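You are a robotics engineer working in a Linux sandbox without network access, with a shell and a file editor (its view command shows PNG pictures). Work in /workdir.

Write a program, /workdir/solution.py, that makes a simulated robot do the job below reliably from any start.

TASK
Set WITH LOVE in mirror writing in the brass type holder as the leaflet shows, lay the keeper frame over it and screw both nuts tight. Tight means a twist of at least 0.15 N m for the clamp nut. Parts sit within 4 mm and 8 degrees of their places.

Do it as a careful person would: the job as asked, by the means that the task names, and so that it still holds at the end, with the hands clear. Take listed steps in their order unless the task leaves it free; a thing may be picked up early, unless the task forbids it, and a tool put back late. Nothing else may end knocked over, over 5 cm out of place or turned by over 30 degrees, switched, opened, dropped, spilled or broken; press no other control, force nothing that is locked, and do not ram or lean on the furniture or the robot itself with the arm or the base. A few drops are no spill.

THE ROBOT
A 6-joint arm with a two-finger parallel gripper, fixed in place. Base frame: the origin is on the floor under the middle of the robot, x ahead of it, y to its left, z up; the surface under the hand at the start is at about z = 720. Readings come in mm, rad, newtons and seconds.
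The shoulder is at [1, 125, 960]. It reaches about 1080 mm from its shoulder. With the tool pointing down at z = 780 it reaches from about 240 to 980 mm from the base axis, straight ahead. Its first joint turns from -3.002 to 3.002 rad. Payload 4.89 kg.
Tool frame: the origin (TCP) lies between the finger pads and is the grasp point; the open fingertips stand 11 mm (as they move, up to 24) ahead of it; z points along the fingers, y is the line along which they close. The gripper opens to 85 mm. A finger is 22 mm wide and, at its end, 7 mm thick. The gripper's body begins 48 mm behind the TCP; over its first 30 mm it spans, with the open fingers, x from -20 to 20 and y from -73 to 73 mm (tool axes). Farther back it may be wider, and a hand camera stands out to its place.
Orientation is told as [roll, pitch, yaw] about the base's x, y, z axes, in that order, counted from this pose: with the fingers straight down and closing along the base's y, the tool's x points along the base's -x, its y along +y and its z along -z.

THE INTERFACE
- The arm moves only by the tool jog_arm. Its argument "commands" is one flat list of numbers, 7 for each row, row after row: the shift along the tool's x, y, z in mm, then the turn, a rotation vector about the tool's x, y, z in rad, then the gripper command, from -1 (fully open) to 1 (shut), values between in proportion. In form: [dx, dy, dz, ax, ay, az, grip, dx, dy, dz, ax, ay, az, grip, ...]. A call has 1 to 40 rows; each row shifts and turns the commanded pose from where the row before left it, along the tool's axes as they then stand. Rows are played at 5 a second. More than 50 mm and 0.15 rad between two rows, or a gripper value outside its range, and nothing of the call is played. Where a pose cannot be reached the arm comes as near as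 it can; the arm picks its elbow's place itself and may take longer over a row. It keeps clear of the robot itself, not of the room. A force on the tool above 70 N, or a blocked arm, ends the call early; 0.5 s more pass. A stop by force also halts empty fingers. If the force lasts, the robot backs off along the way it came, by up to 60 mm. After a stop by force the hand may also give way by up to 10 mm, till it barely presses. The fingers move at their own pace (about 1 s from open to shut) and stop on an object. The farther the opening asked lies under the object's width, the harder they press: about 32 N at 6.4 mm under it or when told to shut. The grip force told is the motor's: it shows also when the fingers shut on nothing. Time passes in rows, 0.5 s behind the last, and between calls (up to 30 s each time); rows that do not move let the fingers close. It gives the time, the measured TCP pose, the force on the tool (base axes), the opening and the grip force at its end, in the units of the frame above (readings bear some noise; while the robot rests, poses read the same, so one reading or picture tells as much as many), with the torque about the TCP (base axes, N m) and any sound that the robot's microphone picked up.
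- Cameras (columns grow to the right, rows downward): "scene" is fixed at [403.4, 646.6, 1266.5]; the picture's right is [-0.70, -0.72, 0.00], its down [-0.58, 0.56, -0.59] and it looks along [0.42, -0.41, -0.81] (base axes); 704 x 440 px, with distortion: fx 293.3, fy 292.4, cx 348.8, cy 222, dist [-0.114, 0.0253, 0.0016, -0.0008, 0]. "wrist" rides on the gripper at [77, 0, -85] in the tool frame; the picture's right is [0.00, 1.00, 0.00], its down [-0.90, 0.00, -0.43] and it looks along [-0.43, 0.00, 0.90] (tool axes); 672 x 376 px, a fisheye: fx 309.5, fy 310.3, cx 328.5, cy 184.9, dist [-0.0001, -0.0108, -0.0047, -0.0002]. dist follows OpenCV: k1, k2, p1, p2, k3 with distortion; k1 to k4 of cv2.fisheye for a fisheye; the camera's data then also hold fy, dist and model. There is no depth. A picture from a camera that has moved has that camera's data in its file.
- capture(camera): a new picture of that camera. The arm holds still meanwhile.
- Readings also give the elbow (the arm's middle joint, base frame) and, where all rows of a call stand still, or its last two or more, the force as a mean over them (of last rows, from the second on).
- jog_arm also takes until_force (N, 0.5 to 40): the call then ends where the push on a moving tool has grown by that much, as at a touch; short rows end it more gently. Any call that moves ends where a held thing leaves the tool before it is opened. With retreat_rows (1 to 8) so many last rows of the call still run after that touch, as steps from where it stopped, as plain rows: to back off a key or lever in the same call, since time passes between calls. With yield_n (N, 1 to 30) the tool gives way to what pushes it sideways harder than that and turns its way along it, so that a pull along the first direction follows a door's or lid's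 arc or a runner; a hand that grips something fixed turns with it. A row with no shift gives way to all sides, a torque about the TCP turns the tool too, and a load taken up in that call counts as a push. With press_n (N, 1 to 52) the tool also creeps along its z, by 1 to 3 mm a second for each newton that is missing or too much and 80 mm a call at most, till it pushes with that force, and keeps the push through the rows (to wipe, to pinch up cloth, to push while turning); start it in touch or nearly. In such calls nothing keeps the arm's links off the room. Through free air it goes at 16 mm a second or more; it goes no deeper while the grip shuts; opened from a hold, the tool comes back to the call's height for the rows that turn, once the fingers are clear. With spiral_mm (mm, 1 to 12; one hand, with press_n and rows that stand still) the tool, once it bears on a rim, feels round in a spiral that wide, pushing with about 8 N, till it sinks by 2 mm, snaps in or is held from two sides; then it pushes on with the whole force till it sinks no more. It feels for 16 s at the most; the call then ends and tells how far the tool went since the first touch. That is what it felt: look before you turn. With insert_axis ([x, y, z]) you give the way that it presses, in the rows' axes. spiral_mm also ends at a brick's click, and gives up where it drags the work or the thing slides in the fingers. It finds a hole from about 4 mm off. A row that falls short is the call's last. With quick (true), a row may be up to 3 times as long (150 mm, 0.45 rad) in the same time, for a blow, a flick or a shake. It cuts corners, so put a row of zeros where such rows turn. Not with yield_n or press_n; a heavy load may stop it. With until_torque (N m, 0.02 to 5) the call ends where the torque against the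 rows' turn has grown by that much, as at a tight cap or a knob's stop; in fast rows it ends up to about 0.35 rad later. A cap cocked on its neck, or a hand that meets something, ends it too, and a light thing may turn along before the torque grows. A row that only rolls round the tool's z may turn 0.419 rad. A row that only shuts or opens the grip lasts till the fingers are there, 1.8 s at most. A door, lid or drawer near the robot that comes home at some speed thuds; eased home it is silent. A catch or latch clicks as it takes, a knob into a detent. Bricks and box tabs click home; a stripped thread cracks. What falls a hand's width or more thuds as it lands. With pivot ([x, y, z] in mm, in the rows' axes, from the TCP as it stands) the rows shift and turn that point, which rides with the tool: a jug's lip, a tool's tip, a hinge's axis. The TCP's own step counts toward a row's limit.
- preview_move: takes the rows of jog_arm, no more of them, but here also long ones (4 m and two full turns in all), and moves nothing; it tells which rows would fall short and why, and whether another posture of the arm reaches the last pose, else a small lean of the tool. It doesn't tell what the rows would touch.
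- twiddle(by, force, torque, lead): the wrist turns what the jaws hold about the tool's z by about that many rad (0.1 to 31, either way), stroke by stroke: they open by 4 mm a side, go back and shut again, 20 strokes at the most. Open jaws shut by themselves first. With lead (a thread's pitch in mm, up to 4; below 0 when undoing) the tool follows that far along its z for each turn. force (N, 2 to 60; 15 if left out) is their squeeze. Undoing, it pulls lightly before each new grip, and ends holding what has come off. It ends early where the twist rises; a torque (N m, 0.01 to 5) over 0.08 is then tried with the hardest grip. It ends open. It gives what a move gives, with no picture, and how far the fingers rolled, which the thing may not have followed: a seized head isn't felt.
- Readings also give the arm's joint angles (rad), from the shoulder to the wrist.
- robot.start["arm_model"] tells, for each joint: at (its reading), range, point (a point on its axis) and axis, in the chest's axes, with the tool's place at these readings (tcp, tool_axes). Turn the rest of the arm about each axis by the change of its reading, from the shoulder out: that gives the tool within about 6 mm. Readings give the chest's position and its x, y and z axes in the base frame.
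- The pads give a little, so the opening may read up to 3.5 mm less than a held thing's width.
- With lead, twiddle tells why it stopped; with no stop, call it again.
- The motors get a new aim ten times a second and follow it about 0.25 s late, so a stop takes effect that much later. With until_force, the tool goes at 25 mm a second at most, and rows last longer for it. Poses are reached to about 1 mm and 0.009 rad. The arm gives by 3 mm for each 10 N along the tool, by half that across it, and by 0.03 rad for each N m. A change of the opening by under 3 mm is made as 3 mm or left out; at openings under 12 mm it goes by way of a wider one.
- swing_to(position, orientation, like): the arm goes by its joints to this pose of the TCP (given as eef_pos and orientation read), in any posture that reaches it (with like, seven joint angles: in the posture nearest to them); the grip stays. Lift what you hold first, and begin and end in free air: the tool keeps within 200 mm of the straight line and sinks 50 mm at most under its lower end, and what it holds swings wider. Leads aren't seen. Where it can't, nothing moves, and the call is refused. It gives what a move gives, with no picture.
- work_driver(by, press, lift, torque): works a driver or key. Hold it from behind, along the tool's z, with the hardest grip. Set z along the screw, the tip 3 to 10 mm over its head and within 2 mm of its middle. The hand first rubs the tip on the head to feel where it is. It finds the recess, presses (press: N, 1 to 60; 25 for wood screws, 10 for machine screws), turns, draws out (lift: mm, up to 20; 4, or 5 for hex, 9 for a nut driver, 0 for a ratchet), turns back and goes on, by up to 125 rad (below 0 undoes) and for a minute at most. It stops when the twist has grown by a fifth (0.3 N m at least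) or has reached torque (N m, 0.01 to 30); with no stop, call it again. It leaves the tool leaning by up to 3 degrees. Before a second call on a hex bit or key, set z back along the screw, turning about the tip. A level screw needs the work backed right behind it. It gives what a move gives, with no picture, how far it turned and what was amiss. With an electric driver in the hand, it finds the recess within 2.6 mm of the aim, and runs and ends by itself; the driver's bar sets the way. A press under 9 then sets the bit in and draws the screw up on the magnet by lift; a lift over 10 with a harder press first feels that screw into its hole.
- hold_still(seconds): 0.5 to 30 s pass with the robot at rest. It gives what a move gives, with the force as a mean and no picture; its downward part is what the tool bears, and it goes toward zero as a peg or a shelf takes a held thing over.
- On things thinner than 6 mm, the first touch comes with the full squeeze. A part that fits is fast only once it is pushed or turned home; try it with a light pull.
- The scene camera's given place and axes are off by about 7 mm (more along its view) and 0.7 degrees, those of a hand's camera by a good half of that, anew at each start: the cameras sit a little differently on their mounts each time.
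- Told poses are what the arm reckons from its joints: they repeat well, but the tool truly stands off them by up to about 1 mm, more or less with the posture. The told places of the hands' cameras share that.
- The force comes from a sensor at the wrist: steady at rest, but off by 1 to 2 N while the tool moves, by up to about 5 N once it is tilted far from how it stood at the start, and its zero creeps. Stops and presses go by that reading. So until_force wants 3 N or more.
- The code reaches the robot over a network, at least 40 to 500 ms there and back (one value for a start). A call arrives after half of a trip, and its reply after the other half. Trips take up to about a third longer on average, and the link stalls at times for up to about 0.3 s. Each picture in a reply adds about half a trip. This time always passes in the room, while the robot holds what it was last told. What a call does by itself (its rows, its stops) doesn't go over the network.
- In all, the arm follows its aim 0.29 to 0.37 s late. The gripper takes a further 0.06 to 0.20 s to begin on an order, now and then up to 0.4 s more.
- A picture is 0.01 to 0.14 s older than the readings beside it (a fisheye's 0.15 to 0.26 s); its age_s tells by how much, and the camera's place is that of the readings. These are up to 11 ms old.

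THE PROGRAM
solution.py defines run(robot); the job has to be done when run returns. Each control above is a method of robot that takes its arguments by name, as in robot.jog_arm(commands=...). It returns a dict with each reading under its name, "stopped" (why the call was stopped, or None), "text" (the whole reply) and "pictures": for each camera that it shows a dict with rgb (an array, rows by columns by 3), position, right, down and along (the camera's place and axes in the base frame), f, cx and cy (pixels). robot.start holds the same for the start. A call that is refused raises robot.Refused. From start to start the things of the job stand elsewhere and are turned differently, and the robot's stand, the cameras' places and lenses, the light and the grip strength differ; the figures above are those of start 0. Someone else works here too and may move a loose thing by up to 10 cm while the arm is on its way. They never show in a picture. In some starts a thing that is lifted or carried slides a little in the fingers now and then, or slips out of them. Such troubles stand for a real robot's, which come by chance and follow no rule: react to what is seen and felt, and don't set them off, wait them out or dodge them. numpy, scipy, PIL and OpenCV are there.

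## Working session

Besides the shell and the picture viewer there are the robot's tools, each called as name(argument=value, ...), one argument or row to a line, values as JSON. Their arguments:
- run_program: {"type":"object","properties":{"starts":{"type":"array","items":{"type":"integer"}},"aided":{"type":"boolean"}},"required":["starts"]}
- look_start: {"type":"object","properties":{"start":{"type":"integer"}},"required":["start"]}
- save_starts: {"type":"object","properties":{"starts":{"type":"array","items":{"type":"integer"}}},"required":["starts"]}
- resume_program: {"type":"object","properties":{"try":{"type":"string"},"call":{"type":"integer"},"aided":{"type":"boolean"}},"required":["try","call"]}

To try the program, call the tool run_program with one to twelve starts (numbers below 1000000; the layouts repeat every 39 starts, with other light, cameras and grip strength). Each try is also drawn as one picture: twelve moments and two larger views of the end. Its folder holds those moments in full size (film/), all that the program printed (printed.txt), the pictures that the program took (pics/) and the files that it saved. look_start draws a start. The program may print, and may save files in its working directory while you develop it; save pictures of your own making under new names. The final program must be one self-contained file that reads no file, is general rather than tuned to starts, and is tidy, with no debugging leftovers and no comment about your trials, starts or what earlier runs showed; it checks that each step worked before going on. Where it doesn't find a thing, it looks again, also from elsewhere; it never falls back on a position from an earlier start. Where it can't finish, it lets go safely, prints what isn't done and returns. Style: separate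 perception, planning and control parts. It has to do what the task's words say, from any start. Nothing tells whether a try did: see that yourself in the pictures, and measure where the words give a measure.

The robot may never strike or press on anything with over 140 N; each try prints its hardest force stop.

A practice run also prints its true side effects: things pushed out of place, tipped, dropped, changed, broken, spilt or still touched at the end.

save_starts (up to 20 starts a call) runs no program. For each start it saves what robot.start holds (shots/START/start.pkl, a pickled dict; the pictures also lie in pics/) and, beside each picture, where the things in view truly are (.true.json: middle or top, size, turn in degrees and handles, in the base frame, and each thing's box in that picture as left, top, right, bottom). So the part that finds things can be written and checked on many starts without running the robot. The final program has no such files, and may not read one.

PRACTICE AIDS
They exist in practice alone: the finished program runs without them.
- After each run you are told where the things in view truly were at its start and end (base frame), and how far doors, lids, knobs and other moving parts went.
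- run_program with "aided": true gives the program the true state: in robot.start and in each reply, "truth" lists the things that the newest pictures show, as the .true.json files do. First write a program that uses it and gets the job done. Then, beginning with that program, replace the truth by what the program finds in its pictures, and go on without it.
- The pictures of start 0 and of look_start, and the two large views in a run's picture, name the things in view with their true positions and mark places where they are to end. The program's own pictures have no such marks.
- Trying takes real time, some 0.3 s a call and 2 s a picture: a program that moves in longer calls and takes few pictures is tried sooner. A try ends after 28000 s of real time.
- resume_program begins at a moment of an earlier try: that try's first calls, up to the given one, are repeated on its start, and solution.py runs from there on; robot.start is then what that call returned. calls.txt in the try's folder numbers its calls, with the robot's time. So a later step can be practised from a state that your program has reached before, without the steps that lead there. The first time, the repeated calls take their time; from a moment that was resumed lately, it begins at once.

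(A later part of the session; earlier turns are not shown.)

```bash
cd /workdir; cat src/b_kit.py; cat dev/common.py dev/sub.py
```

```text
# ======================================================================================
# The kit and the hand
# ======================================================================================
# The holder's frame lies in the middle of its top face, with x along the line of type and
# y toward the leaflet. The line begins at +x, and the letters' heads point to +y.

TABLE_HEIGHT = 720.0
LINE = "WITH LOVE"
SPACER, NUT, KEEPER, HOLDER = " ", "nut", "keeper", "holder"
SYMMETRIC = "IHON" + SPACER
WIDTH = {"W": 23.0, "I": 9.0, "T": 14.0, "H": 17.0, SPACER: 7.0, "L": 12.0, "O": 18.0, "V": 16.0,
         "E": 13.0, "K": 15.0, "N": 20.0}
FOOT_HALF, FOOT_HEIGHT = 13.0, 4.8
BODY_HALF, BODY_HEIGHT, SPACER_HEIGHT, CHAMFER = 10.0, 20.2, 16.0, 1.0
TYPE_HEIGHT, STROKE = 22.6, 3.0

HOLDER_HALF, HOLDER_HEIGHT = (102.0, 25.0), 13.0
POCKET_HALF, POCKET_DEPTH = (65.5, 13.5), 5.85
STUD_X, STUD_RADIUS, STUD_HEIGHT = 86.0, 3.0, 18.0
KEEPER_HALF, WINDOW_HALF, KEEPER_THICKNESS, HOLE_RADIUS = (102.0, 22.0), (65.8, 10.7), 5.0, 3.7
NUT_RADIUS, NUT_HEIGHT, HUB_RADIUS, HUB_HEIGHT = 10.8, 14.0, 6.0, 5.0

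THREAD_PITCH, PLAIN_TIP = 1.0, 6.0      # a nut drops over the stud's plain tip before its thread takes

BOARD_THICKNESS = 10.0
BOARD = Box([-300, -150, -HOLDER_HEIGHT - BOARD_THICKNESS], [300, 170, -HOLDER_HEIGHT])
LABEL = Box([-65, -145, -HOLDER_HEIGHT], [65, -127, -HOLDER_HEIGHT])
TABLE = Box([-900, -900, -200], [900, 900, BOARD.low[2]])
LEAFLET = Box([-230, 0, 0], [230, 120, 305], shift(0, 178, BOARD.low[2]) @ turn(X, -20 * DEG))
HOLDER_BODY = centred_box(*HOLDER_HALF, -HOLDER_HEIGHT, 0)
CORNER_BLOCKS = [Box([i * x, j * y, -HOLDER_HEIGHT], [i * 109, j * 32, -2.5])
                 for x, y in ((83, 25), (102, 13)) for i in (-1, 1) for j in (-1, 1)]
KEEPER_BARS = [Box([i * 69, 85, -HOLDER_HEIGHT], [i * 77, 135, -3]) for i in (-1, 1)]
NUT_PEGS = [centred_box(half, half, -HOLDER_HEIGHT, top).placed(shift(i * 190, 70))
            for half, top in ((6.5, -1), (2.5, 9)) for i in (-1, 1)]
FIXTURES = CORNER_BLOCKS + KEEPER_BARS + NUT_PEGS
WORK_AREA = Box([-440, -300, -50], [440, 160, 50])
KEEPER_REST = shift(0, 110, -3)

PAD_HALF_WIDTH, PAD_THICKNESS, PAD_LENGTH = 11.0, 7.0, 38.0
FULL_OPENING, STRAY_OPENING = 85.0, 46.0
ARM_REACH, LEANING_REACH = 1000.0, 1070.0
CLEAR_HEIGHT = 68.0     # of the tool over the holder, at which it carries a part across the bench
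FINGERS_DOWN = make_pose(np.diag([-1.0, 1.0, -1.0]))
CAMERA_ON_TOOL = make_pose(np.column_stack([Y, [-0.9026, 0, -0.4305], [-0.4305, 0, 0.9026]]),
                           (76.8, 0.0, -84.6))

BRASS, RAISED, INK, BLACK, STEEL = range(5)


def tip_ahead(opening):
    """How far the fingertips stand ahead of the tool's origin."""
    return float(np.interp(opening, [0, 12, 20, 25, 34, 42, 53, 64, 75, 85],
                           [23.9, 24.3, 24.2, 24.1, 23.3, 22.4, 20.5, 17.8, 14.6, 10.8]))


def finger_boxes(opening):
    """The pads, their backs and the links over them, in the tool's frame."""
    tip, inner = tip_ahead(opening), opening / 2
    boxes = []
    for s in (-1, 1):
        boxes += [Box([-PAD_HALF_WIDTH, s * inner, tip - PAD_LENGTH],
                      [PAD_HALF_WIDTH, s * (inner + PAD_THICKNESS), tip]),
                  Box([-8, s * (inner + 5), tip - PAD_LENGTH], [8, s * (inner + 14), tip - 5]),
                  Box([-20, s * (inner + 2), -48], [20, s * max(inner + 36, 66), tip - 33])]
    return boxes


def hand_boxes(opening):
    """The fingers, and with some room to spare the gripper's body, the flange and the camera."""
    return finger_boxes(opening) + [centred_box(26, 78, -80, -46), centred_box(46, 50, -290, -74),
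                                    Box([-70, -26, -48], [70, 26, 11], CAMERA_ON_TOOL)]


def pen_strokes(letter):
    """The middle lines of a letter's strokes, mirrored as they stand on the slug."""
    angles = np.linspace(0, 2 * np.pi, 25)
    strokes = {
        "W": [[(-1, 1), (-0.52, -1), (0, 0.6), (0.52, -1), (1, 1)]],
        "I": [[(0, -1), (0, 1)], [(-1, 1), (1, 1)], [(-1, -1), (1, -1)]],
        "T": [[(0, -1), (0, 1)], [(-1, 1), (1, 1)]],
        "H": [[(-1, -1), (-1, 1)], [(1, -1), (1, 1)], [(-1, 0), (1, 0)]],
        "L": [[(1, 1), (1, -1), (-1, -1)]],
        "O": [np.column_stack([np.cos(angles), np.sin(angles)])],
        "V": [[(-1, 1), (0, -1), (1, 1)]],
        "E": [[(-1, 1), (1, 1), (1, -1), (-1, -1)], [(1, 0), (-0.7, 0)]],
        "K": [[(1, -1), (1, 1)], [(-1, 1), (1, -0.2)], [(0.3, 0.2), (-1, -1)]],
        "N": [[(1, -1), (1, 1), (-1, -1), (-1, 1)]],
    }[letter]
    return [np.array(line, float) * [(WIDTH[letter] - 5) / 2, 6.0] for line in strokes]


def stroke_offsets(letter, points):
    """For each point of the face, the vector to the nearest middle line of the letter."""
    starts = np.vstack([line[:-1] for line in pen_strokes(letter)])
    spans = np.vstack([line[1:] for line in pen_strokes(letter)]) - starts
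    along = np.clip(((points[:, None] - starts) * spans).sum(-1) / (spans ** 2).sum(-1), 0, 1)
    offsets = starts + along[..., None] * spans - points[:, None]
    return offsets[np.arange(len(points)), np.linalg.norm(offsets, axis=-1).argmin(1)]


class Shape:
    """A part as the camera meets it: solid boxes, points on its edges, spots of its surface."""

    def __init__(self, solids):
        self.solids = solids
        self.edges = np.zeros((0, 7))     # point, direction, length that it stands for
        self.skin = np.zeros((0, 8))      # point, normal, area that it stands for, material
        self.hull = np.vstack([box.corners() for box in solids])

    def add_line(self, corners, spacing=2.0):
        corners = np.array(corners, float)
        for a, b in zip(corners[:-1], corners[1:]):
            length = np.linalg.norm(b - a)
            count = max(1, round(length / spacing))
            rows = [[*(a + (b - a) * (i + 0.5) / count), *unit(b - a), length / count] for i in range(count)]
            self.edges = np.vstack([self.edges, rows])

    def add_rectangle(self, half, z, spacing):
        self.add_line([(half[0] * i, half[1] * j, z) for i, j in
                       [(-1, -1), (1, -1), (1, 1), (-1, 1), (-1, -1)]], spacing)

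    def add_circle(self, x, z, radius, count):
        angles = np.linspace(0, 2 * np.pi, count + 1)
        radius /= np.cos(np.pi / count)
        self.add_line([(x + radius * np.cos(a), radius * np.sin(a), z) for a in angles], 100)

    def add_face(self, corner, u, v, material, spacing=2.5):
        """A rectangle spanned by u and v; it faces along u x v. Returns its rows of the skin."""
        u, v = np.array(u, float), np.array(v, float)
        counts = [max(1, round(np.linalg.norm(side) / spacing)) for side in (u, v)]
        normal = np.cross(u, v)
        rows = [[*(corner + u * (i + 0.5) / counts[0] + v * (j + 0.5) / counts[1]), *unit(normal),
                 np.linalg.norm(normal) / np.prod(counts), material] for i, j in np.ndindex(*counts)]
        self.skin = np.vstack([self.skin, rows])
        return self.skin[-len(rows):]

    def add_walls(self, box, material):
        """The four upright faces of a box."""
        dx, dy, dz = np.diag(box.high - box.low)
        for corner, u in ((box.low, dx), (box.low + dx, dy), (box.low + dx + dy, -dx), (box.low + dy, -dy)):
            self.add_face(corner, u, dz, material)

    def boxes(self, pose):
        return [box.placed(pose) for box in self.solids]

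    def visible(self, rows, pose, eye):
        """The rows of edges or skin that the part itself does not hide from the eye."""
        local_eye = apply(inverse(pose), eye)
        return rows[in_sight(rows[:, :3], local_eye, [box.grown(-0.05) for box in self.solids])]

    def resting(self, pose, height):
        """The pose, raised or lowered till the part's lowest point is at that height."""
        return shift(z=height - apply(pose, self.hull)[:, 2].min()) @ pose

    def bounds(self, pose):
        return Box(self.hull.min(0), self.hull.max(0), pose)

    def middle(self, pose):
        return apply(pose, (self.hull.min(0) + self.hull.max(0)) / 2)


def body_height(kind):
    return SPACER_HEIGHT if kind == SPACER else BODY_HEIGHT


@lru_cache(None)
def slug_shape(kind):
    """A slug's frame lies in the middle of its sole, with x across its width and z to its face."""
    half, top = WIDTH[kind] / 2, body_height(kind)
    foot = centred_box(half, FOOT_HALF, 0, FOOT_HEIGHT)
    body = centred_box(half, BODY_HALF, FOOT_HEIGHT - 0.2, top - CHAMFER)
    crown = centred_box(half - 0.6, BODY_HALF - CHAMFER, top - CHAMFER - 0.2, top)
    shape = Shape([foot, body, crown])
    flank = [(FOOT_HALF, 0), (FOOT_HALF, FOOT_HEIGHT), (BODY_HALF, FOOT_HEIGHT), (BODY_HALF, top - CHAMFER)]
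    profile = [(-y, z) for y, z in flank[::-1]] + flank
    for x in (-half, half):
        shape.add_line([(x, y, z) for y, z in profile])
    for y, z in profile:
        shape.add_line([(-half, y, z), (half, y, z)])
    shape.add_rectangle(crown.high, top, 2.0)
    shape.add_walls(foot, BRASS)
    shape.add_walls(body, BRASS)
    shape.add_face(foot.low, 2 * FOOT_HALF * Y, 2 * half * X, BRASS)
    for y in (-FOOT_HALF, BODY_HALF):
        shape.add_face(np.array([-half, y, FOOT_HEIGHT]), 2 * half * X, (FOOT_HALF - BODY_HALF) * Y, BRASS)
    face = shape.add_face(crown.high * [-1, -1, 1], 2 * crown.high[0] * X, 2 * crown.high[1] * Y, BRASS, 1.25)
    if kind != SPACER:
        relief = np.linalg.norm(stroke_offsets(kind, face[:, :2]), axis=1) < STROKE / 2
        face[relief, 2], face[:, 7] = TYPE_HEIGHT, np.where(relief, RAISED, INK)
        shape.edges = np.vstack([shape.edges, letter_outline(kind)])
        shape.hull = np.vstack([shape.hull, face[relief, :3]])
    return shape


def letter_outline(letter, spacing=1.5):
    """Edge rows round the raised letter."""
    grid = np.mgrid[-12:12:0.1, -9:9:0.1].transpose(1, 2, 0)
    near = np.linalg.norm(stroke_offsets(letter, grid.reshape(-1, 2)), axis=1) < STROKE / 2
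    loops, _ = cv2.findContours(near.reshape(grid.shape[:2]).astype(np.uint8), cv2.RETR_LIST,
                                cv2.CHAIN_APPROX_NONE)
    points = np.vstack([grid[loop[:, 0, 1], loop[:, 0, 0]][::round(spacing / 0.115)] for loop in loops])
    offsets = stroke_offsets(letter, points)
    inward = unit(offsets)
    points = points + offsets - inward * STROKE / 2
    return np.array([[*p, TYPE_HEIGHT, n[1], -n[0], 0, spacing] for p, n in zip(points, inward)])


@lru_cache(None)
def holder_shape():
    studs = [centred_box(STUD_RADIUS, STUD_RADIUS, 0, STUD_HEIGHT).placed(shift(s * STUD_X)) for s in (-1, 1)]
    shape = Shape(frame_boxes(HOLDER_HALF, POCKET_HALF, -HOLDER_HEIGHT, 0) + studs)
    shape.add_rectangle(HOLDER_HALF, 0, 4.0)
    shape.add_rectangle(POCKET_HALF, 0, 3.0)
    for y in (-HOLDER_HALF[1], HOLDER_HALF[1]):
        shape.add_line([(-80, y, -HOLDER_HEIGHT), (80, y, -HOLDER_HEIGHT)], 8.0)
    shape.add_face(np.array([-HOLDER_HALF[0], -HOLDER_HALF[1], 0]),
                   2 * HOLDER_HALF[0] * X, 2 * HOLDER_HALF[1] * Y, BRASS, 6.0)
    return shape


@lru_cache(None)
def keeper_shape(glare=0.0):
    """The keeper's frame lies in the middle of its lower face. Glare makes its bright top look wider."""
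    top, (length, width) = KEEPER_THICKNESS, np.add(KEEPER_HALF, glare)
    shape = Shape(frame_boxes(KEEPER_HALF, WINDOW_HALF, 0, top))
    for s in (-1, 1):
        shape.add_line([(x * (length - 4), s * width, top) for x in (-1, 1)], 4.0)
        shape.add_line([(s * length, y * (width - 4), top) for y in (-1, 1)], 3.0)
        shape.add_circle(s * STUD_X, top, HOLE_RADIUS - glare, 12)
    shape.add_rectangle(np.subtract(WINDOW_HALF, glare), top, 3.0)
    for box in shape.solids:
        dx, dy, dz = np.diag(box.high - box.low)
        shape.add_face(box.low + dz, dx, dy, STEEL, 6.0)
    return shape


@lru_cache(None)
def nut_shape():
    """A nut's frame lies in the middle of its hub's end, with z to its knurled head."""
    side = NUT_RADIUS * np.cos(np.pi / 4)
    head = [centred_box(side, side, HUB_HEIGHT, NUT_HEIGHT).placed(turn(Z, a * np.pi / 12)) for a in range(6)]
    shape = Shape(head + [centred_box(HUB_RADIUS - 1, HUB_RADIUS - 1, 0, HUB_HEIGHT)])
    for z in (HUB_HEIGHT, NUT_HEIGHT):
        shape.add_circle(0, z, NUT_RADIUS, 36)
    for z in (0, NUT_HEIGHT):
        shape.add_circle(0, z, STUD_RADIUS + 0.3, 12)
    shape.add_circle(0, 0, HUB_RADIUS, 20)
    for angle in np.arange(12) * np.pi / 6:
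        rim = turn(Z, angle)
        shape.add_face(apply(rim, [HUB_RADIUS, -1.6, 0]), 3.2 * rim[:3, 1], HUB_HEIGHT * Z, BLACK)
    for box in head[:2]:
        dx, dy, dz = (box.pose[:3, :3] * (box.high - box.low)).T
        shape.add_face(apply(box.pose, box.low) + dz, dx, dy, BLACK)
        shape.add_face(apply(box.pose, box.low), dy, dx, BLACK)
    for angle in np.arange(16) * np.pi / 8:
        rim = turn(Z, angle)
        shape.add_face(apply(rim, [NUT_RADIUS, -2.1, HUB_HEIGHT]), 4.2 * rim[:3, 1],
                       (NUT_HEIGHT - HUB_HEIGHT) * Z, BLACK)
    return shape


def shape_of(kind):
    return slug_shape(kind) if kind in WIDTH else {NUT: nut_shape, KEEPER: keeper_shape, HOLDER: holder_shape}[kind]()


def name_of(kind):
    return {NUT: "clamp nut", KEEPER: "keeper frame", SPACER: "spacer"}.get(kind, f"letter {kind}")
import sys,pickle,time,glob,json
sys.path.insert(0,'/workdir')
from lib import *
np.set_printoptions(precision=2,suppress=True,linewidth=200)
STARTS=[5,6,12,13,18,19,21,23,32,33,34,35]
def load(s): return pickle.load(open(f'/workdir/runs/006_start{s}/data.pkl','rb'))
def kind_of(name):
    return ' ' if name=='spacer slug' else name.split()[1].upper() if 'slug' in name else None
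def draw(view,items,centre=None,half=60,scale=4):
    """items: (shape,pose,colour)"""
    im=np.clip(view.rgb[...,::-1],0,255).astype(np.uint8)
    o=np.zeros(2)
    if centre is not None:
        c=np.round(view.project(np.array([centre],float))[0]).astype(int)
        im=cv2.getRectSubPix(im,(2*half+1,2*half+1),(float(np.clip(c[0],-999,999)),float(np.clip(c[1],-999,999)))); o=c-half
    im=cv2.resize(im,None,fx=scale,fy=scale,interpolation=cv2.INTER_CUBIC)
    for shape,pose,col in items:
        rows=shape.visible(shape.edges,pose,view.eye)
        P=apply(pose,rows[:,:3]); P=P[view.shows(P)]
        for p in (view.project(P)-o+.5)*scale-.5:
            cv2.circle(im,(int(p[0]*4),int(p[1]*4)),4,col,-1,cv2.LINE_AA,2)
    return im
def montage(ims,cols,out='/workdir/v.png'):
    H=max(i.shape[0] for i in ims);W=max(i.shape[1] for i in ims)
    M=np.zeros(((len(ims)+cols-1)//cols*H,cols*W,3),np.uint8)
    for k,i in enumerate(ims): M[k//cols*H:k//cols*H+i.shape[0],k%cols*W:k%cols*W+i.shape[1]]=i
    cv2.imwrite(out,M)
def label(im,text):
    cv2.putText(im,text,(3,14),0,0.45,(0,0,0),3); cv2.putText(im,text,(3,14),0,0.45,(255,255,255),1); return im
def pic(run,n):
    f=glob.glob(f'/workdir/runs/{run}/pics/{n:03d}_wrist.png')[0]
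    j=json.load(open(f[:-3]+'json')); j={k:(np.array(v) if isinstance(v,list) else v) for k,v in j.items()}
    j['rgb']=cv2.imread(f)[...,::-1]; return j
def pics(run): return sorted(int(f.split('/')[-1].split('_')[0]) for f in glob.glob(f'/workdir/runs/{run}/pics/*_wrist.png'))
def mount_of(t,r): return make_pose(turn(np.array(r)/1000)[:3,:3],t)
def captures(run):
    calls=[int(l.split()[0]) for l in open(f'/workdir/runs/{run}/calls.txt') if 'capture' in l and l.split()[0].isdigit()]
    P=sorted({int(f.split('/')[-1].split('_')[0]) for f in glob.glob(f'/workdir/runs/{run}/pics/*.png')}); W=set(pics(run))
    return {c:n for c,n in zip(calls[::-1],[n for n in P if n>0][::-1]) if n in W}
def sub(path, old, new, count=1):
    path='/workdir/'+path
    s=open(path).read()
    assert old in s, (path, old[:70])
    open(path,'w').write(s.replace(old,new,count))
def between(path, a, b, new):
    path='/workdir/'+path
    s=open(path).read(); i=s.index(a); j=s.index(b,i) if b else len(s)
    open(path,'w').write(s[:i]+new+s[j:])
K,V,D,B,E,F,G,T=['src/b_kit.py','src/c_vision.py','src/d_find.py','src/dz_bench.py','src/e_plan.py','src/f_control.py','src/g_job.py','dev/t_log.py']
```

```bash
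cd /workdir; cat src/c_vision.py; cat dev/b_200.py; cat dev/t_log.py; cat runs/041_start200/full.txt | head -120
```

```text
# ======================================================================================
# Perception: pictures and the fitting of shapes to them
# ======================================================================================

def soft_step(value, width):
    return 0.5 + 0.5 * np.tanh(value / width)


def yellowness(rgb):
    """How far green exceeds blue; where green is burnt out, the true excess is greater than it shows."""
    return np.log((rgb[..., 1] + 8) / (rgb[..., 2] + 8)) * (1 + soft_step(rgb[..., 1] - 246, 5))


def lightness(rgb):
    return np.log((rgb[..., 0] + rgb[..., 1]) / 2 + 8)


class View:
    """A picture with its camera. The mount is the camera's true pose in the frame of its told pose."""

    def __init__(self, picture, mount=None, opening=None):
        self.lens = {key: value for key, value in picture.items() if key != "rgb"}
        self.rgb = np.asarray(picture["rgb"], np.float32)
        axes = np.column_stack([picture["right"], picture["down"], picture["along"]])
        self.told = make_pose(Rotation.from_matrix(axes).as_matrix(), picture["position"])
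        self.tool = self.told @ inverse(CAMERA_ON_TOOL)
        self.fingers = [] if opening is None else [box.placed(self.tool) for box in finger_boxes(opening)]
        self.remount(np.eye(4) if mount is None else mount)

    def remount(self, mount):
        self.camera = self.told @ mount
        self.eye = self.camera[:3, 3]

    def project(self, points, camera=None):
        local = apply(inverse(self.camera if camera is None else camera), points)
        k = self.lens["dist"]
        if self.lens["model"] == "fisheye":
            radius = np.hypot(local[..., 0], local[..., 1]) + 1e-9
            angle = np.arctan2(radius, local[..., 2])
            flat = local[..., :2] * (angle * np.polyval([*k[3::-1], 1], angle ** 2) / radius)[..., None]
            flat[angle > 1.05] = 9.0
        else:
            flat = local[..., :2] / np.maximum(local[..., 2:], 1e-3)
            flat = flat * np.polyval([k[4], k[1], k[0], 1], np.minimum((flat ** 2).sum(-1), 4))[..., None]
        return flat * [self.lens["f"], self.lens["fy"]] + [self.lens["cx"], self.lens["cy"]]

    def shows(self, points, blockers=(), margin=1.0):
        """Which points are in the picture, and behind neither the fingers nor the blockers."""
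        pixels = self.project(points)
        inside = ((pixels > 2) & (pixels < np.array(self.rgb.shape[1::-1]) - 3)).all(-1)
        return inside & in_sight(points, self.eye, [box.grown(margin) for box in self.fingers] + list(blockers))

    def shows_round(self, point, radius, blockers=()):
        return bool(self.shows(point + radius * np.array([X, -X, Y, -Y, 0 * Z]), blockers).all())

    def slant(self, point):
        return np.arctan2(apart(point, self.eye), self.eye[2] - point[2])

    def colours(self, pixels):
        pixels = np.clip(pixels, -1e4, 1e4).astype(np.float32)
        return cv2.remap(self.rgb, pixels[..., 0], pixels[..., 1], cv2.INTER_LINEAR,
                         borderMode=cv2.BORDER_REPLICATE)

    def onto_level(self, points, height):
        """Where the sight lines through the points meet a level plane."""
        rays = points - self.eye
        return self.eye + rays * ((height - self.eye[2]) / rays[..., 2])[..., None]

    def find_edges(self, points, directions, reach):
        """Seeks a step in colour across each edge point. Returns pixels, normals and strengths."""
        pixels = self.project(points)
        along = unit(self.project(points + 0.2 * directions) - pixels)
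        across = along[:, ::-1] * [-1, 1]
        offsets = np.arange(-reach - 2, reach + 2.01, 0.25)
        line = pixels[:, None] + offsets[:, None] * across[:, None]
        rgb = sum(self.colours(line + k * along[:, None]) for k in (-1, 0, 1)) / 3
        profile = np.dstack([rgb, 110 * yellowness(rgb)])
        slope = 4 * np.linalg.norm(ndimage.gaussian_filter1d(profile, 1.6, axis=1, order=1), axis=2)
        peaks = (slope == ndimage.maximum_filter1d(slope, 3, axis=1)) & (np.abs(offsets) <= reach)
        worth = peaks * np.sqrt(slope) * np.exp(-(offsets / reach) ** 2)
        rows, best = np.arange(len(points)), np.clip(worth.argmax(1), 1, len(offsets) - 2)
        before, top, after = (slope[rows, best + k] for k in (-1, 0, 1))
        fine = np.clip(0.5 * (before - after) / np.minimum(before - 2 * top + after, -1e-6), -1, 1)
        strength = soft_step(top - 6, 3) * (worth.max(1) > 0)
        return pixels + (offsets[best] + 0.25 * fine)[:, None] * across, across, strength


class EdgeMatch:
    """The edges of a shape, each tied to the line in one picture where it was found."""

    def __init__(self, view, shape, pose, reach, blockers=()):
        rows = shape.visible(shape.edges, pose, view.eye)
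        rows = rows[view.shows(apply(pose, rows[:, :3]), blockers)]
        self.view, self.points = view, rows[:, :3]
        self.pixels, self.normals, self.strength = np.zeros((0, 2)), np.zeros((0, 2)), np.zeros(0)
        if len(rows):
            self.pixels, self.normals, self.strength = view.find_edges(
                apply(pose, self.points), rows[:, 3:6] @ pose[:3, :3].T, reach)

    def misses(self, pose, camera=None):
        return ((self.view.project(apply(pose, self.points), camera) - self.pixels) * self.normals).sum(1)


LEVEL = (5, 5, 0.4, 0.004, 0.004, 0.2)       # how far a fit may shift and turn a part that stands level
SLIDING = (5, 5, 5, 0.004, 0.004, 0.004)
LOOSE = (5, 5, 3, 0.15, 0.15, 0.2)


def fit_pose(views, shape, pose, play=LEVEL, reaches=(3, 2, 1.5, 1.2), blockers=(), axes=np.eye(3)):
    """Moves the shape till its edges lie on those of the pictures.

    Returns the pose and the share of the visible edges that were found.
    """
    step, stiffness, support = np.zeros(6), np.diag(1 / np.array(play, float) ** 2), 0.0
    probes = np.diag([0.05] * 3 + [0.001] * 3)
    for reach in reaches:
        matches = [EdgeMatch(view, shape, nudged(pose, step, axes), reach, blockers) for view in views]
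        strength = np.concatenate([match.strength for match in matches])
        if len(strength) < 8:
            return pose, 0.0

        def misses(change):
            moved = nudged(pose, change, axes)
            return np.concatenate([match.misses(moved) for match in matches])

        miss = misses(step)
        slopes = np.column_stack([(misses(step + probe) - miss) / probe.sum() for probe in probes])
        for _ in range(4):
            weight = strength / (1 + (miss / (0.35 * reach)) ** 2)
            change = -np.linalg.solve((slopes.T * weight) @ slopes + stiffness,
                                      slopes.T @ (weight * miss) + stiffness @ step)
            step, miss = step + change, miss + slopes @ change
        support = float(np.mean(strength * (np.abs(miss) < 0.8)))
    return nudged(pose, step, axes), support


class Patch:
    """One picture redrawn on a level plane, as maps of how well each spot suits an edge or a material."""
    BINS = 8
    AREA_WEIGHT = 0.25

    def __init__(self, view, centre, half, holder, blockers=(), step=0.5):
        self.view, self.centre, self.step = view, np.array(centre, float), step
        self.middle = round(half / step)
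        axis = np.arange(-self.middle, self.middle + 1) * step
        self.points = self.centre + axis[:, None, None] * X + axis[None, :, None] * Y
        self.rgb = cv2.GaussianBlur(view.colours(view.project(self.points)), (0, 0), 0.7)
        coarse = view.shows(self.points[::3, ::3], blockers, margin=2.0).astype(np.uint8)
        self.valid = cv2.erode(cv2.resize(coarse, self.rgb.shape[:2]), np.ones((3, 3))) > 0
        self.materials = self._materials(holder)
        edges = self._edges()
        self.sharp = (np.concatenate([edges, self.materials]) * self.valid).astype(np.float32)
        broad = [cv2.GaussianBlur(cv2.dilate(edge, np.ones((3, 3))), (0, 0), 1.0) for edge in edges]
        self.broad = (np.concatenate([broad, self.materials]) * self.valid).astype(np.float32)

    def _ground_tone(self, tones, sample, usual):
        """The slowly changing tone of one kind of ground, with the things on it left out."""
        if sample.sum() * self.step ** 2 < 900:
            return np.broadcast_to(usual, tones.shape)
        tone = np.median(tones[sample], axis=0)
        sample = sample & (tones[..., 0] < tone[0] + 0.25)
        layers = np.dstack([np.clip(tones - tone, -0.5, 0.5), np.ones_like(sample)]) * sample[..., None]
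        small = cv2.resize(layers, None, fx=self.step / 4, fy=self.step / 4, interpolation=cv2.INTER_AREA)
        small = np.where(small[..., 2:] > 0.5, small, cv2.GaussianBlur(small, (0, 0), 4))
        local = cv2.medianBlur((128 + 100 * small / (small[..., 2:] + 1e-4)).astype(np.uint8), 21)
        return tone + (cv2.resize(local, sample.shape)[..., :2] - 128.0) / 100

    def _materials(self, holder):
        """Judges each spot by how much yellower and lighter it is than the board, label or table."""
        level = self.view.onto_level(self.points, holder[2, 3] + BOARD.high[2])
        on_board, on_label = BOARD.placed(holder).under(level), LABEL.placed(holder).under(level)
        tones = np.dstack([yellowness(self.rgb), lightness(self.rgb)])
        sample = on_board & self.valid
        board = np.median(tones[sample], axis=0) if sample.any() else tones.mean((0, 1))
        excess = np.zeros_like(tones)
        for area, usual in ((on_board & ~on_label, (0, 0)), (on_label, (0.25, 0.7)), (~on_board, (0.3, 0.45))):
            usual = np.minimum(board + usual, lightness(np.full(3, 255.0)))
            excess[area] = (tones - self._ground_tone(tones, area & self.valid, usual))[area]
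        yellower, lighter = np.moveaxis(excess, -1, 0)
        gleam = soft_step(lighter - np.where(on_board & ~on_label, 0.33, 0.17), 0.06)
        brass = np.maximum(soft_step(yellower - 0.2, 0.06), 0.75 * gleam)
        black = soft_step(-lighter - 0.45, 0.12) * soft_step(0.2 - yellower, 0.06)
        steel = soft_step(lighter - 0.2, 0.1) * soft_step(0.2 - yellower, 0.06)
        relief = np.tanh((tones[..., 1] - cv2.GaussianBlur(tones[..., 1], (0, 0), 3 / self.step)) / 0.15)
        return np.array([2 * brass - 1, 2 * relief, -1.5 * relief, 2 * black - 1, 2 * steel - 1])

    def _edges(self):
        channels = np.dstack([lightness(self.rgb), 1.5 * yellowness(self.rgb)])
        gx, gy = (cv2.Sobel(channels, -1, *order) / 8 for order in ((0, 1), (1, 0)))
        angles = np.arange(self.BINS) * np.pi / self.BINS
        along = np.array([np.linalg.norm(gx * np.cos(a) + gy * np.sin(a), axis=-1) for a in angles])
        maps = []
        for across, lengthwise in zip(np.roll(along, self.BINS // 2, axis=0), along):
            rise = np.maximum(across - 0.7 * lengthwise - 0.5 * cv2.GaussianBlur(across, (0, 0), 2.5), 0)
            maps.append(1.3 * rise / (rise + 0.03) - 0.3)
        return np.array(maps, np.float32)

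    def _template(self, shape, pose):
        """The map, row, column and weight for each visible edge point and spot of the shape."""
        view, axes, height = self.view, pose[:3, :3].T, self.centre[2]
        edges, skin = (shape.visible(rows, pose, view.eye) for rows in (shape.edges, shape.skin))
        points = apply(pose, edges[:, :3])
        spots = view.onto_level(points, height)
        run = (view.onto_level(points + 0.1 * edges[:, 3:6] @ axes, height) - spots) / 0.1
        bins = np.round(np.arctan2(run[:, 1], run[:, 0]) * self.BINS / np.pi) % self.BINS
        points = apply(pose, skin[:, :3])
        sight = view.eye - points
        facing = np.maximum((skin[:, 3:6] @ axes * sight).sum(1) / sight[:, 2], 0)
        spots = np.vstack([spots, view.onto_level(points, height)])
        cells = np.round((spots - self.centre)[:, :2] / self.step).astype(int) + self.middle
        weights = np.concatenate([edges[:, 6] * np.linalg.norm(run, axis=1),
                                  self.AREA_WEIGHT * skin[:, 6] * facing])
        return np.concatenate([bins, self.BINS + skin[:, 7]]).astype(int), cells, weights.astype(np.float32)

    def votes(self, shape, pose, reach, stride):
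        """The shape's score for every level shift of up to reach cells, in steps of stride."""
        maps, cells, weights = self._template(shape, pose)
        keep = (np.abs(cells - self.middle) <= self.middle - reach).all(1)
        windows = sliding_window_view(self.broad, (2 * reach + 1,) * 2, axis=(1, 2))[..., ::stride, ::stride]
        rows, columns = (cells[keep] - reach).T
        return np.tensordot(weights[keep], windows[maps[keep], rows, columns], 1)

    def score(self, shape, pose):
        """The shape's score at exactly this pose, and the score that a perfect picture would give."""
        maps, cells, weights = self._template(shape, pose)
        keep = (np.abs(cells - self.middle) <= self.middle).all(1)
        rows, columns = cells[keep].T
        return np.array([weights[keep] @ self.sharp[maps[keep], rows, columns],
                         weights[keep] @ self.valid[rows, columns]])


def best_shift(patches, shape, pose, reach, stride=3):
    """Slides the shape over the patches by up to reach mm. Returns the best score and its pose."""
    step = patches[0].step
    cells = stride * round(reach / step / stride)
    votes = sum(patch.votes(shape, pose, cells, stride) for patch in patches)
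    best = np.unravel_index(votes.argmax(), votes.shape)
    return float(votes.max()), shift(*(np.array(best) * stride - cells) * step) @ pose

def body(job):
    b=job.bench; b.keeper=b.holder.copy(); b.nuts[1]=b.holder@shift(86,0,5)
    job.arm.open_to(85)
    b.survey([b.point(-150,0),b.point(-200,-60)]); b.clear_up_doubts()
    _p('FROM NOTHING',[(t.reading and t.reading.kind,_loc(t.spot)) for t in b.things])
    b.things=[]
    for k,x,y in (('K',-200,-75),('N',-150,-10)):
        p=b.holder@shift(x,y,-13); t=Thing(b.point(x,y)); b.things.append(t); b.record(t,Reading(k,p,1,.6,.8,.4))
    b.last_seen[NUT]=b.point(-130,30); job.dropped=True
    for st in job.steps()[-2:]: _p(st[0],job.attempt(*st))
    job.withdraw()
# ---- dev logging
import time as _time, pickle as _pickle, traceback as _tb
np.set_printoptions(precision=1,suppress=True,linewidth=200)
_S={'n':0,'t':0,'truth':{},'log':[]}
def _loc(p):
    h=_S['job'].bench.holder
    return apply(inverse(h),p) if h is not None else p
def _wrap(cls,name,after=None,before=None):
    f=getattr(cls,name)
    def g(self,*a,**k):
        if before: before(self,*a,**k)
        r=f(self,*a,**k)
        if after: after(self,r,*a,**k)
        return r
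    setattr(cls,name,g)
def _rd(r):
    return 'none' if r is None else '%r at %s yaw %.0f T%.0f q%.2f s%.2f l%.2f'%(r.kind,_loc(r.middle),heading((inverse(_S['job'].bench.holder)@r.pose)[:3,0])/DEG,tilt_of(r.pose)/DEG,r.quality,r.support,r.lead)
_S['lines']=[]
def _p(*a): _S['lines'].append(' '.join(map(str,('[%d %.0fs]'%(_S['n'],_S['t']),*a))))
_print=print
def print(*a): _p('>>>',*a); _print(*a)
_wrap(Bench,'examine',lambda s,r,t:_p('  examine',_loc(t.spot)[:2],_rd(t.reading)))
_wrap(Bench,'survey',lambda s,r,*a,**k:_p('  survey',' | '.join('%s(%.0f,%.0f)%s'%(t.reading.kind if t.reading else '?',*_loc(t.spot)[:2],'' if not t.reading else '%.2f'%t.reading.quality) for t in s.things)))
_wrap(Bench,'find_holder',lambda s,r,*a:_p('holder rough',s.holder[:3,3],'%.1f'%(heading(s.holder[:3,0])/DEG)))
_wrap(Bench,'pin_height',lambda s,r,*a:_p('holder',s.holder[:3,3],'%.2f'%(heading(s.holder[:3,0])/DEG),'mount',s.mount[:3,3],1000*rotation_between(np.eye(4),s.mount)),lambda s,v,h:_p('seen z %.1f felt %.1f'%(s.holder[2,3],h)))
_wrap(Bench,'find_keeper',lambda s,r:_p('keeper',_loc(r[:3,3]),'%.1f'%(heading((inverse(s.holder)@r)[:3,0])/DEG)))
_wrap(Arm,'_read',lambda s,r,reply:setattr(s,'squeeze',reply['gripper_force']))
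_wrap(Arm,'feel',lambda s,r,g,*a,**k:_p('    feel',r,_loc(s.pose[:3,3]),'left %.1f'%np.linalg.norm(s.pose[:3,3]-g[:3,3]),'w %.1f'%s.opening))
_wrap(Job,'take',lambda s,r,*a:_p('  took w %.1f F %.0f'%(s.arm.opening,s.arm.squeeze)),lambda s,k,p,g:_p('  take',repr(k),'lean %.0f'%(180-tilt_of(p@g.tool)/DEG),'open',g.opening,'span',g.span))
_wrap(Job,'put_down',None,lambda s,p:_p('  put',_loc(p[:3,3]),'T%.0f'%(tilt_of(p)/DEG)))
def _tr(view,kind,exp):
    c=shape_of(kind).middle(view.tool@exp)
    T=[t for t in _S.get('all',[]) if np.linalg.norm(np.array(t['centre'])-c)<16 and 'holder' not in t['name']]
    return ['TRUE',(np.array(T[0]['centre'])-c)@view.tool[:3,:3],T[0]['tilt']] if T else ''
_fh=fit_held
def fit_held(view,shape,exp):
    r=_fh(view,shape,exp); _p('    held d',r[0][:3,3]-exp[:3,3],'rot',rotation_between(exp,r[0])/DEG,'sup %.2f'%r[1],_tr(view,shape,exp)); _note('held',view,exp=exp,fit=r[0],kind=_S['job'].load.kind); return r
def _note(tag,view,**k):
    b=_S['job'].bench
    _S['log'].append(dict(tag=tag,n=_S['n'],pic=dict(view.lens,rgb=view.rgb.astype(np.uint8)),mount=b.mount,holder=b.holder,opening=_S['job'].arm.opening,line=list(b.line),truth=dict(_S['truth']),**k))
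_fs=fit_seated
def fit_seated(view,kind,exp,bl):
    r=_fs(view,kind,exp,bl); _p('    seated',repr(kind),(inverse(exp)@r.pose)[:2,3],'q%.2f s%.2f'%(r.quality,r.support)); _note('line',view); return r
_fk=fit_keeper
def fit_keeper(*a):
    r=_fk(*a); _p('    keeperfit',*(['none'] if r is None else [_loc(r[:3,3]),'T%.1f'%(tilt_of(r)/DEG)])); return r
_nc=newcomers
def newcomers(*a):
    r=_nc(*a); _p('  newcomers',[_loc(x) for x in r]); return r
_wrap(Job,'lift_off',None,lambda s,t,o:_p('  lift_off open %.0f'%o,_loc(t[:3,3]),'%.0f'%(heading((inverse(s.bench.holder)@t)[:3,1])/DEG)))
_wrap(Job,'final_twist',lambda s,r:_p('  twist %.3f, F %.0f'%(r,s.arm.squeeze),_loc(s.arm.pose[:3,3])))
_wrap(Job,'drag_flat',lambda s,r,a,b:_p('  dragged to',_loc(s.bench.keeper[:3,3])))
_wrap(Job,'drag_clear',lambda s,r,a,b:_p('  pushed',_loc(a[:3,3]),_loc(b[:3,3])))
_br=best_reading
def best_reading(rs):
    _S['last']=r=_br(rs); return r
_wrap(Bench,'nut_height',lambda s,r,side:_p('  stud',side,r,_rd(_S['last'])))
class _R:
    def __init__(s,r): s.r=r; s.start=r.start; s.Refused=r.Refused
    def __getattr__(s,n):
        f=getattr(s.r,n)
        def g(**k):
            o=f(**k); _S['n']+=1; _S['t']=o.get('t',_S['t'])
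            if 'short' in o['text'] or 'near as' in o['text']: _p('PREVIEW' if n=='preview_move' else 'TEXT',' | '.join(l for l in o['text'].splitlines() if 'short' in l or 'near as' in l)[:200])
            _S['text']=o['text']
            if o.get('stopped') and 'until_force' not in k and 'until_torque' not in k: _p('STOP',o['stopped'])
            for line in o['text'].splitlines():
                if 'sound' in line.lower(): _p('SOUND',line)
            t=o.get('truth')
            if t:
                _S['all']=(t['things'] if isinstance(t,dict) else t)
                for x in (t['things'] if isinstance(t,dict) else t): _S['truth'][x['name']]=x
            return o
        return g
def run(robot):
    t0=_time.process_time()
    _S['job']=job=Job(_R(robot))
    try: job.run()
    except Exception: print(_tb.format_exc())
    _p('cpu %.0f'%(_time.process_time()-t0))
    open('full.txt','w').write('\n'.join(_S['lines']))
    _pickle.dump(_S['log'],open('log.pkl','wb'))
[5 1948s]   survey K(-200,-75)0.66 | N(-150,-11)0.68 | ?(-190,70)
[13 1971s]   examine [-189.7   71.6] none
[21 1994s]   examine [-141.4    8.4] 'nut' at [-141.4    8.4   -5.8] yaw 45 T0 q0.37 s0.42 l0.03
[21 1994s] FROM NOTHING [('K', array([-199.8,  -75.3,   -6. ])), ('N', array([-149.7,  -11.1,   -6. ])), (None, array([-189.7,   71.6,   -6. ])), ('nut', array([-141.4,    8.4,   -6. ]))]
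[26 2006s]   stud -1 None 'nut' at [-87.   -0.   19.4] yaw -0 T0 q-0.60 s0.20 l1.00
[35 2017s]   survey K(-200,-75)0.71 | N(-150,-11)0.67 | ?(-190,71) | ?(-139,16)
[43 2038s]   examine [-140.7   16.2] none
[51 2062s]   examine [-190.    71.4] none
[61 2078s]   survey K(-200,-75)0.62 | N(-150,-11)0.56
[84 2107s]   survey K(-200,-75)0.63 | N(-150,-10)0.66 | ?(-190,71) | ?(190,70) | ?(-142,18)
[92 2135s]   examine [189.9  71.5] none
[100 2158s]   examine [-141.6    8.3] 'nut' at [-141.6    8.3   -6.1] yaw 45 T0 q0.41 s0.46 l0.06
[108 2183s]   examine [-189.8   71.3] none
[116 2206s]   examine [-141.8    8.5] 'nut' at [-141.8    8.5   -5.8] yaw 45 T0 q0.38 s0.42 l0.30
[116 2206s]   take 'nut' lean 0 open 34 span 21.6
[120 2222s]     feel False [-138.8   11.9   17.1] left 1.0 w 34.5
[122 2225s]   took w 23.2 F 34
[124 2233s]     held d [-0.   0.3  0.7] rot [ 0. -0.  0.] sup 0.51 
[127 2238s]     feel True [-90.3  -0.2  47.9] left 10.4 w 23.2
[129 2239s]     held d [ 0.  -0.1 -0.4] rot [-0.  0.  0.] sup 0.51 
[131 2242s]     feel True [-90.4  -0.2  48.1] left 11.0 w 23.2
[133 2244s]     held d [-0.   0.2  0.5] rot [ 0. -0.  0.] sup 0.48 
[136 2248s]     feel True [-89.4  -0.3  48.1] left 10.5 w 23.2
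[138 2250s]     held d [ 0.  -0.1 -0.5] rot [-0.  0.  0.] sup 0.59 
[140 2253s]     feel True [-90.8   1.3  48. ] left 10.9 w 23.2
[142 2254s]     held d [-0.   0.1  0.5] rot [ 0. -0. -0.] sup 0.53 
[144 2257s]     feel True [-90.3  -0.9  47.8] left 10.2 w 23.2
[146 2259s]     held d [ 0.   0.  -0.1] rot [0. 0. 0.] sup 0.53 
[148 2262s]     feel True [-91.5  -0.3  47.8] left 10.3 w 23.2
[150 2263s]     held d [ 0.   0.1 -0.2] rot [0. 0. 0.] sup 0.50 
[155 2270s]     feel True [-89.2   0.3  47.8] left 10.4 w 23.2
[157 2272s]     held d [ 0.   0.1 -0.2] rot [0. 0. 0.] sup 0.65 
[160 2276s]     feel True [-89.8  -1.7  47.9] left 10.7 w 23.2
[162 2277s]     held d [ 0.  -0.   0.2] rot [0. 0. 0.] sup 0.60 
[164 2281s]     feel True [-91.   -0.2  48. ] left 10.7 w 23.2
[166 2282s]     held d [-0.  -0.   0.2] rot [ 0.  0. -0.] sup 0.56 
[168 2285s]     feel True [-91.6  -2.3  47.8] left 10.3 w 23.2
[170 2286s]     held d [ 0.   0.  -0.1] rot [0. 0. 0.] sup 0.56 
[174 2292s]     feel True [-88.2  -0.3  47.6] left 10.1 w 23.2
[176 2294s]     held d [-0.   0.1  0.6] rot [ 0. -0. -0.] sup 0.52 
[178 2297s]     feel True [-90.3   1.9  47.8] left 9.8 w 23.2
[180 2299s]     held d [-0.   0.  -0.4] rot [0. 0. 0.] sup 0.54 
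[182 2302s]     feel True [-90.5  -2.4  47.7] left 10.1 w 23.2
[184 2303s]     held d [ 0.   0.  -0.6] rot [0. 0. 0.] sup 0.57 
[186 2307s]     feel True [-92.8  -0.5  47.8] left 10.8 w 23.2
[188 2308s]     held d [-0.  -0.1  0.6] rot [ 0. -0. -0.] sup 0.55 
[190 2311s]     feel True [-88.    1.2  47.8] left 10.3 w 23.2
[192 2312s]     held d [ 0.  -0.1 -0.2] rot [0. 0. 0.] sup 0.51 
[195 2317s]     feel True [-87.9  -1.9  48. ] left 10.7 w 23.2
[197 2318s]     held d [0.  0.1 0.1] rot [0. 0. 0.] sup 0.59 
[199 2322s]     feel True [-89.1   1.3  47.8] left 10.4 w 23.2
[201 2323s]     held d [-0.  -0.   0.3] rot [ 0.  0. -0.] sup 0.58 
[204 2328s]     feel True [-89.4  -2.4  47.5] left 9.8 w 23.2
[206 2329s]     held d [ 0.  -0.1 -0.5] rot [-0.  0.  0.] sup 0.57 
[208 2332s]     feel True [-91.3   2.3  47.8] left 10.5 w 23.2
[210 2334s]     held d [0.  0.  0.1] rot [0. 0. 0.] sup 0.55 
[212 2337s]     feel True [-91.4  -2.6  47.7] left 10.3 w 23.2
[214 2338s]     held d [ 0.   0.  -0.2] rot [0. 0. 0.] sup 0.56 
[216 2342s]     feel True [-92.5   0.5  47.7] left 10.5 w 23.2
[218 2343s]     held d [-0.  -0.   0.2] rot [ 0. -0.  0.] sup 0.55 
[220 2346s]     feel True [-92.3  -1.4  47.7] left 10.3 w 23.2
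[221 2348s] >>> Could not yet screw the second nut tight: the clamp nut does not go down into its place.
[222 2349s]   put [-60. -60. -13.] T0
[224 2358s]     feel True [-59.9 -55.   16.9] left 3.6 w 23.2
[233 2375s]   stud -1 None 'nut' at [-85.6   0.4  16.9] yaw 0 T0 q-0.60 s0.18 l1.00
[237 2380s]   newcomers [array([-57.5, -47. ,   1.3]), array([-122.2,    3. ,    9.2])]
[242 2389s]   examine [-60.2 -58.9] 'nut' at [-60.2 -58.9  -5.7] yaw 45 T0 q0.42 s0.41 l0.50
[246 2398s]   examine [-60. -59.] 'nut' at [-60. -59.  -6.] yaw 45 T0 q0.42 s0.45 l0.53
[246 2398s]   take 'nut' lean 0 open 34 span 21.6
[251 2410s]     feel False [-59.9 -58.9  18.1] left 0.4 w 34.5
[254 2414s] >>> Could not yet screw the second nut tight: the fingers did not close on the clamp nut.
[261 2431s]   stud -1 None 'nut' at [-86.7  -0.2  11.5] yaw 0 T0 q-0.62 s0.19 l1.00
[265 2437s]   newcomers [array([-122.3,    2.7,    9. ]), array([-56.9, -48.6,   0.7])]
[274 2458s]   examine [-60.5 -58.9] 'nut' at [-60.5 -58.9  -2.8] yaw -43 T90 q0.45 s0.66 l0.38
[274 2458s]   take 'nut' lean 36 open 33.6 span 21.6
[278 2474s]     feel False [-48.9 -70.5  13.5] left 0.6 w 33.5
[280 2477s] STOP stopped in row 4: the held thing left the tool; the commanded pose is now the measured one
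[280 2477s] >>> Could not yet screw the second nut tight: a move was cut short (stopped in row 4: the held thing left the tool; the commanded pose is now the measured one).
[288 2494s]   stud -1 None 'nut' at [-86.7   0.4  10.9] yaw -0 T0 q-0.62 s0.21 l1.00
[292 2499s]   newcomers [array([-122.1,    2.7,    9.2]), array([-54.6, -50. ,   0.3])]
[301 2519s]   examine [-57.9 -60.6] 'nut' at [-57.9 -60.6  -3. ] yaw -45 T90 q0.48 s0.61 l0.41
[301 2519s]   take 'nut' lean 36 open 33.6 span 21.6
[306 2536s]     feel False [-46.1 -71.7  13.5] left 0.5 w 33.5
[308 2539s]   took w 22.0 F 34
[308 2539s]   put [-60. -60. -13.] T0
[310 2550s]     feel True [-68.  -73.8   9.6] left 3.5 w 22.0
[317 2568s]   examine [-59.9 -59.9] 'nut' at [-59.9 -59.9  -7. ] yaw 45 T0 q0.62 s0.75 l0.40
[321 2577s]   examine [-60.6 -60. ] 'nut' at [-60.6 -60.   -7. ] yaw 45 T0 q0.56 s0.71 l0.28
[321 2577s]   take 'nut' lean 0 open 34 span 21.6
[325 2587s]     feel False [-60.2 -59.4  16.3] left 0.8 w 34.5
[327 2590s]   took w 21.2 F 34
[329 2598s]     held d [0.  0.1 1.5] rot [-0.  0.  0.] sup 0.64 
[333 2604s]     feel True [-86.6   0.5  44.2] left 5.5 w 21.2
[340 2617s]   stud -1 10.805419227028892 'nut' at [-86.   -0.6  17.8] yaw -0 T0 q0.44 s0.69 l1.00
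[345 2629s]     feel False [-86.3   0.   41.9] left 0.4 w 28.0
[519 2935s]   twist 0.235, F 34 [-86.3   0.6  36.6]
[530 2950s]   twist 0.315, F 34 [-86.4   0.3  35.6]
[537 2962s]   stud -1 4.649223690263057 'nut' at [-86.   -0.2  11.6] yaw -0 T0 q0.36 s0.65 l1.00
[537 2962s] >>> A nut is down on the keeper frame and holds 0.32 N m.
[537 2962s] screw the second nut tight True
[542 2972s]   examine [-199.9  -74.8] 'K' at [-199.9  -74.8   -2. ] yaw 0 T0 q0.74 s0.82 l0.36
[547 2982s]   examine [-150.1  -10.8] 'N' at [-150.1  -10.8   -1.7] yaw 180 T0 q0.72 s0.76 l0.48
[547 2982s] see that the spare letters are in place True
[550 2988s] cpu 60
```

```bash
cd /workdir; python3 build.py -; md5sum solution.py; cat dev/c_mask.py; cat dev/mk_resume.py; grep -n "def holds" -A6 src/f_control.py; grep -h "examine.*'nut'" runs/03[5-9]*/full.txt runs/040*/full.txt 2>/dev/null | sed 's/.*yaw/yaw/' | awk '{print $3,$4,$5,$6}' | sort | uniq -c | sort -k2,2 -k4,4 | head -100; ls runs | tail -50
```

```text
2de4458eeedf16d73c8a031e07ca787b  solution.py
"""replays take_stock's survey and the examines of a logged run on its pictures; lists extra things"""
from common import *
import re
class FakeArm: opening=85.0; pose=np.eye(4)
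for run in sys.argv[1:]:
    L=pickle.load(open(f'/workdir/runs/{run}/log.pkl','rb'))[0]
    C=captures(run); cs=sorted(C); T=open(f'/workdir/runs/{run}/full.txt').read().splitlines()
    b=Bench(FakeArm()); b.holder,b.mount=L['holder'],L['mount']; b.keeper=b.holder@KEEPER_REST
    loc=lambda p: apply(inverse(b.holder),p)[:2]
    n=[int(l[1:].split()[0]) for l in T if 'survey' in l][0]
    Q=[c for c in cs if c<=n][-7:]; b.look=lambda *a: View(pic(run,C[Q.pop(0)]),b.mount,85.0)
    t=time.time(); b.survey([0]*7)
    print(run,'%.0fs'%(time.time()-t),' | '.join('%s(%.0f,%.0f)%s'%(x.reading.kind if x.reading else '?',*loc(x.spot),'%.2f'%x.reading.quality if x.reading else '') for x in b.things))
    print('   was',[l for l in T if 'survey' in l][0][18:])
    extra=tot=0
    for l in T:
        m=re.match(r"\[(\d+) .*examine \[\s*(\S+)\s+(\S+?)\s*\] '(.*)' at .* T0 ",l)
        if not m: continue
        n=int(m[1]); views=[View(pic(run,C[c]),b.mount,85.0) for c in [c for c in cs if c<=n][-2:]]
        th=Thing(b.point(float(m[2]),float(m[3]))); b.things=[th]
        b.record(th,best_reading(b.examiner(views,th).upright([m[4]] if m[4]!=NUT else ['I']))); th.examined=True
        if not th.well_read: continue
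        b.notice(views); tot+=1
        near=[x for x in b.things[1:] if apart(x.spot,th.spot)<30]
        if near: extra+=1; print('      extra',n,repr(m[4]),loc(th.spot),[loc(x.spot)-loc(th.spot) for x in near])
    print('   examines',tot,'with extra',extra,flush=True)
"""usage: mk_resume.py RUN BODYFILE : writes dev/_res.py = logging wrapper + state of RUN + body (def body(job))"""
import sys,pickle,re
sys.path.insert(0,'/workdir')
import numpy as np
run,body=sys.argv[1:3]
start=int(run.split('start')[1]); import os; start=start if os.path.exists(f'/workdir/shots/{start}') else start%39
st=pickle.load(open(f'/workdir/shots/{start}/start.pkl','rb'))
L=pickle.load(open(f'/workdir/runs/{run}/log.pkl','rb'))[-1]
def ls(a): return np.round(np.array(a,float),6).tolist()
src=open('/workdir/dev/t_log.py').read()
src+=f'''
_MODEL={ {k:(ls(v)) for k,v in st['arm_model'].items()} }
_HOLDER=np.array({ls(L['holder'])}); _MOUNT=np.array({ls(L['mount'])})
_LINE=[(k,np.array(p)) for k,p in {[(k,ls(p)) for k,p in L['line']]}]
def run(robot):
    t0=_time.process_time()
    r=_R(robot); st=dict(robot.start)
    if 'eef_pos' not in st: st.update(robot.hold_still(seconds=0.5))
    st['arm_model']=_MODEL; r.start=st
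    _S['job']=job=Job(r)
    job.bench.holder,job.bench.mount,job.bench.line=_HOLDER,_MOUNT,_LINE
    job.arm.clear_height=_HOLDER[2,3]+68
    try: body(job)
    except Exception: print(_tb.format_exc())
    _p('cpu %.0f'%(_time.process_time()-t0))
    open('full.txt','w').write('\\n'.join(_S['lines']))
    _pickle.dump(_S['log'],open('log.pkl','wb'))
'''+open(body).read()
open('/workdir/dev/_res.py','w').write(src)
import os; os.system('cd /workdir && python3 build.py dev/_res.py')
116:    def holds(self, span):
117-        return self.squeezes and span - 3.5 < self.opening < span + 1.8
118-
119-    def tare(self):
120-        self._play(self._still(3))
121-        self.rest_moment, self.moment = self.rest_moment + self.moment, np.zeros(3)
122-
      1 T0 q0.48 s0.61 l0.92
      1 T0 q0.54 s0.62 l0.79
      1 T0 q0.49 s0.63 l0.85
      1 T0 q0.63 s0.64 l0.81
      1 T0 q0.67 s0.64 l0.79
      1 T0 q0.48 s0.65 l0.90
      1 T0 q0.52 s0.66 l0.90
      1 T0 q0.56 s0.67 l0.80
      1 T0 q0.58 s0.67 l0.89
      1 T0 q0.54 s0.70 l0.79
      1 T0 q0.62 s0.72 l0.85
      1 T0 q0.66 s0.74 l0.83
      1 T0 q0.50 s0.75 l0.91
      1 T0 q0.59 s0.75 l0.89
030_start46
030_start48
030_start49
030_start68
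032_start48
033_start43
033_start48
033_start50
033_start53
033_start54
033_start55
033_start56
033_start59
034_start59
035_start44
036_start59
037_start63
037_start64
037_start65
037_start66
037_start67
037_start69
037_start70
037_start75
038_start63
038_start65
038_start70
039_start141
039_start39
039_start40
039_start51
039_start58
039_start61
039_start73
039_start74
039_start76
039_start77
040_start197
040_start198
040_start200
040_start201
040_start203
040_start208
040_start213
040_start216
040_start218
040_start224
040_start227
040_start228
041_start200
```

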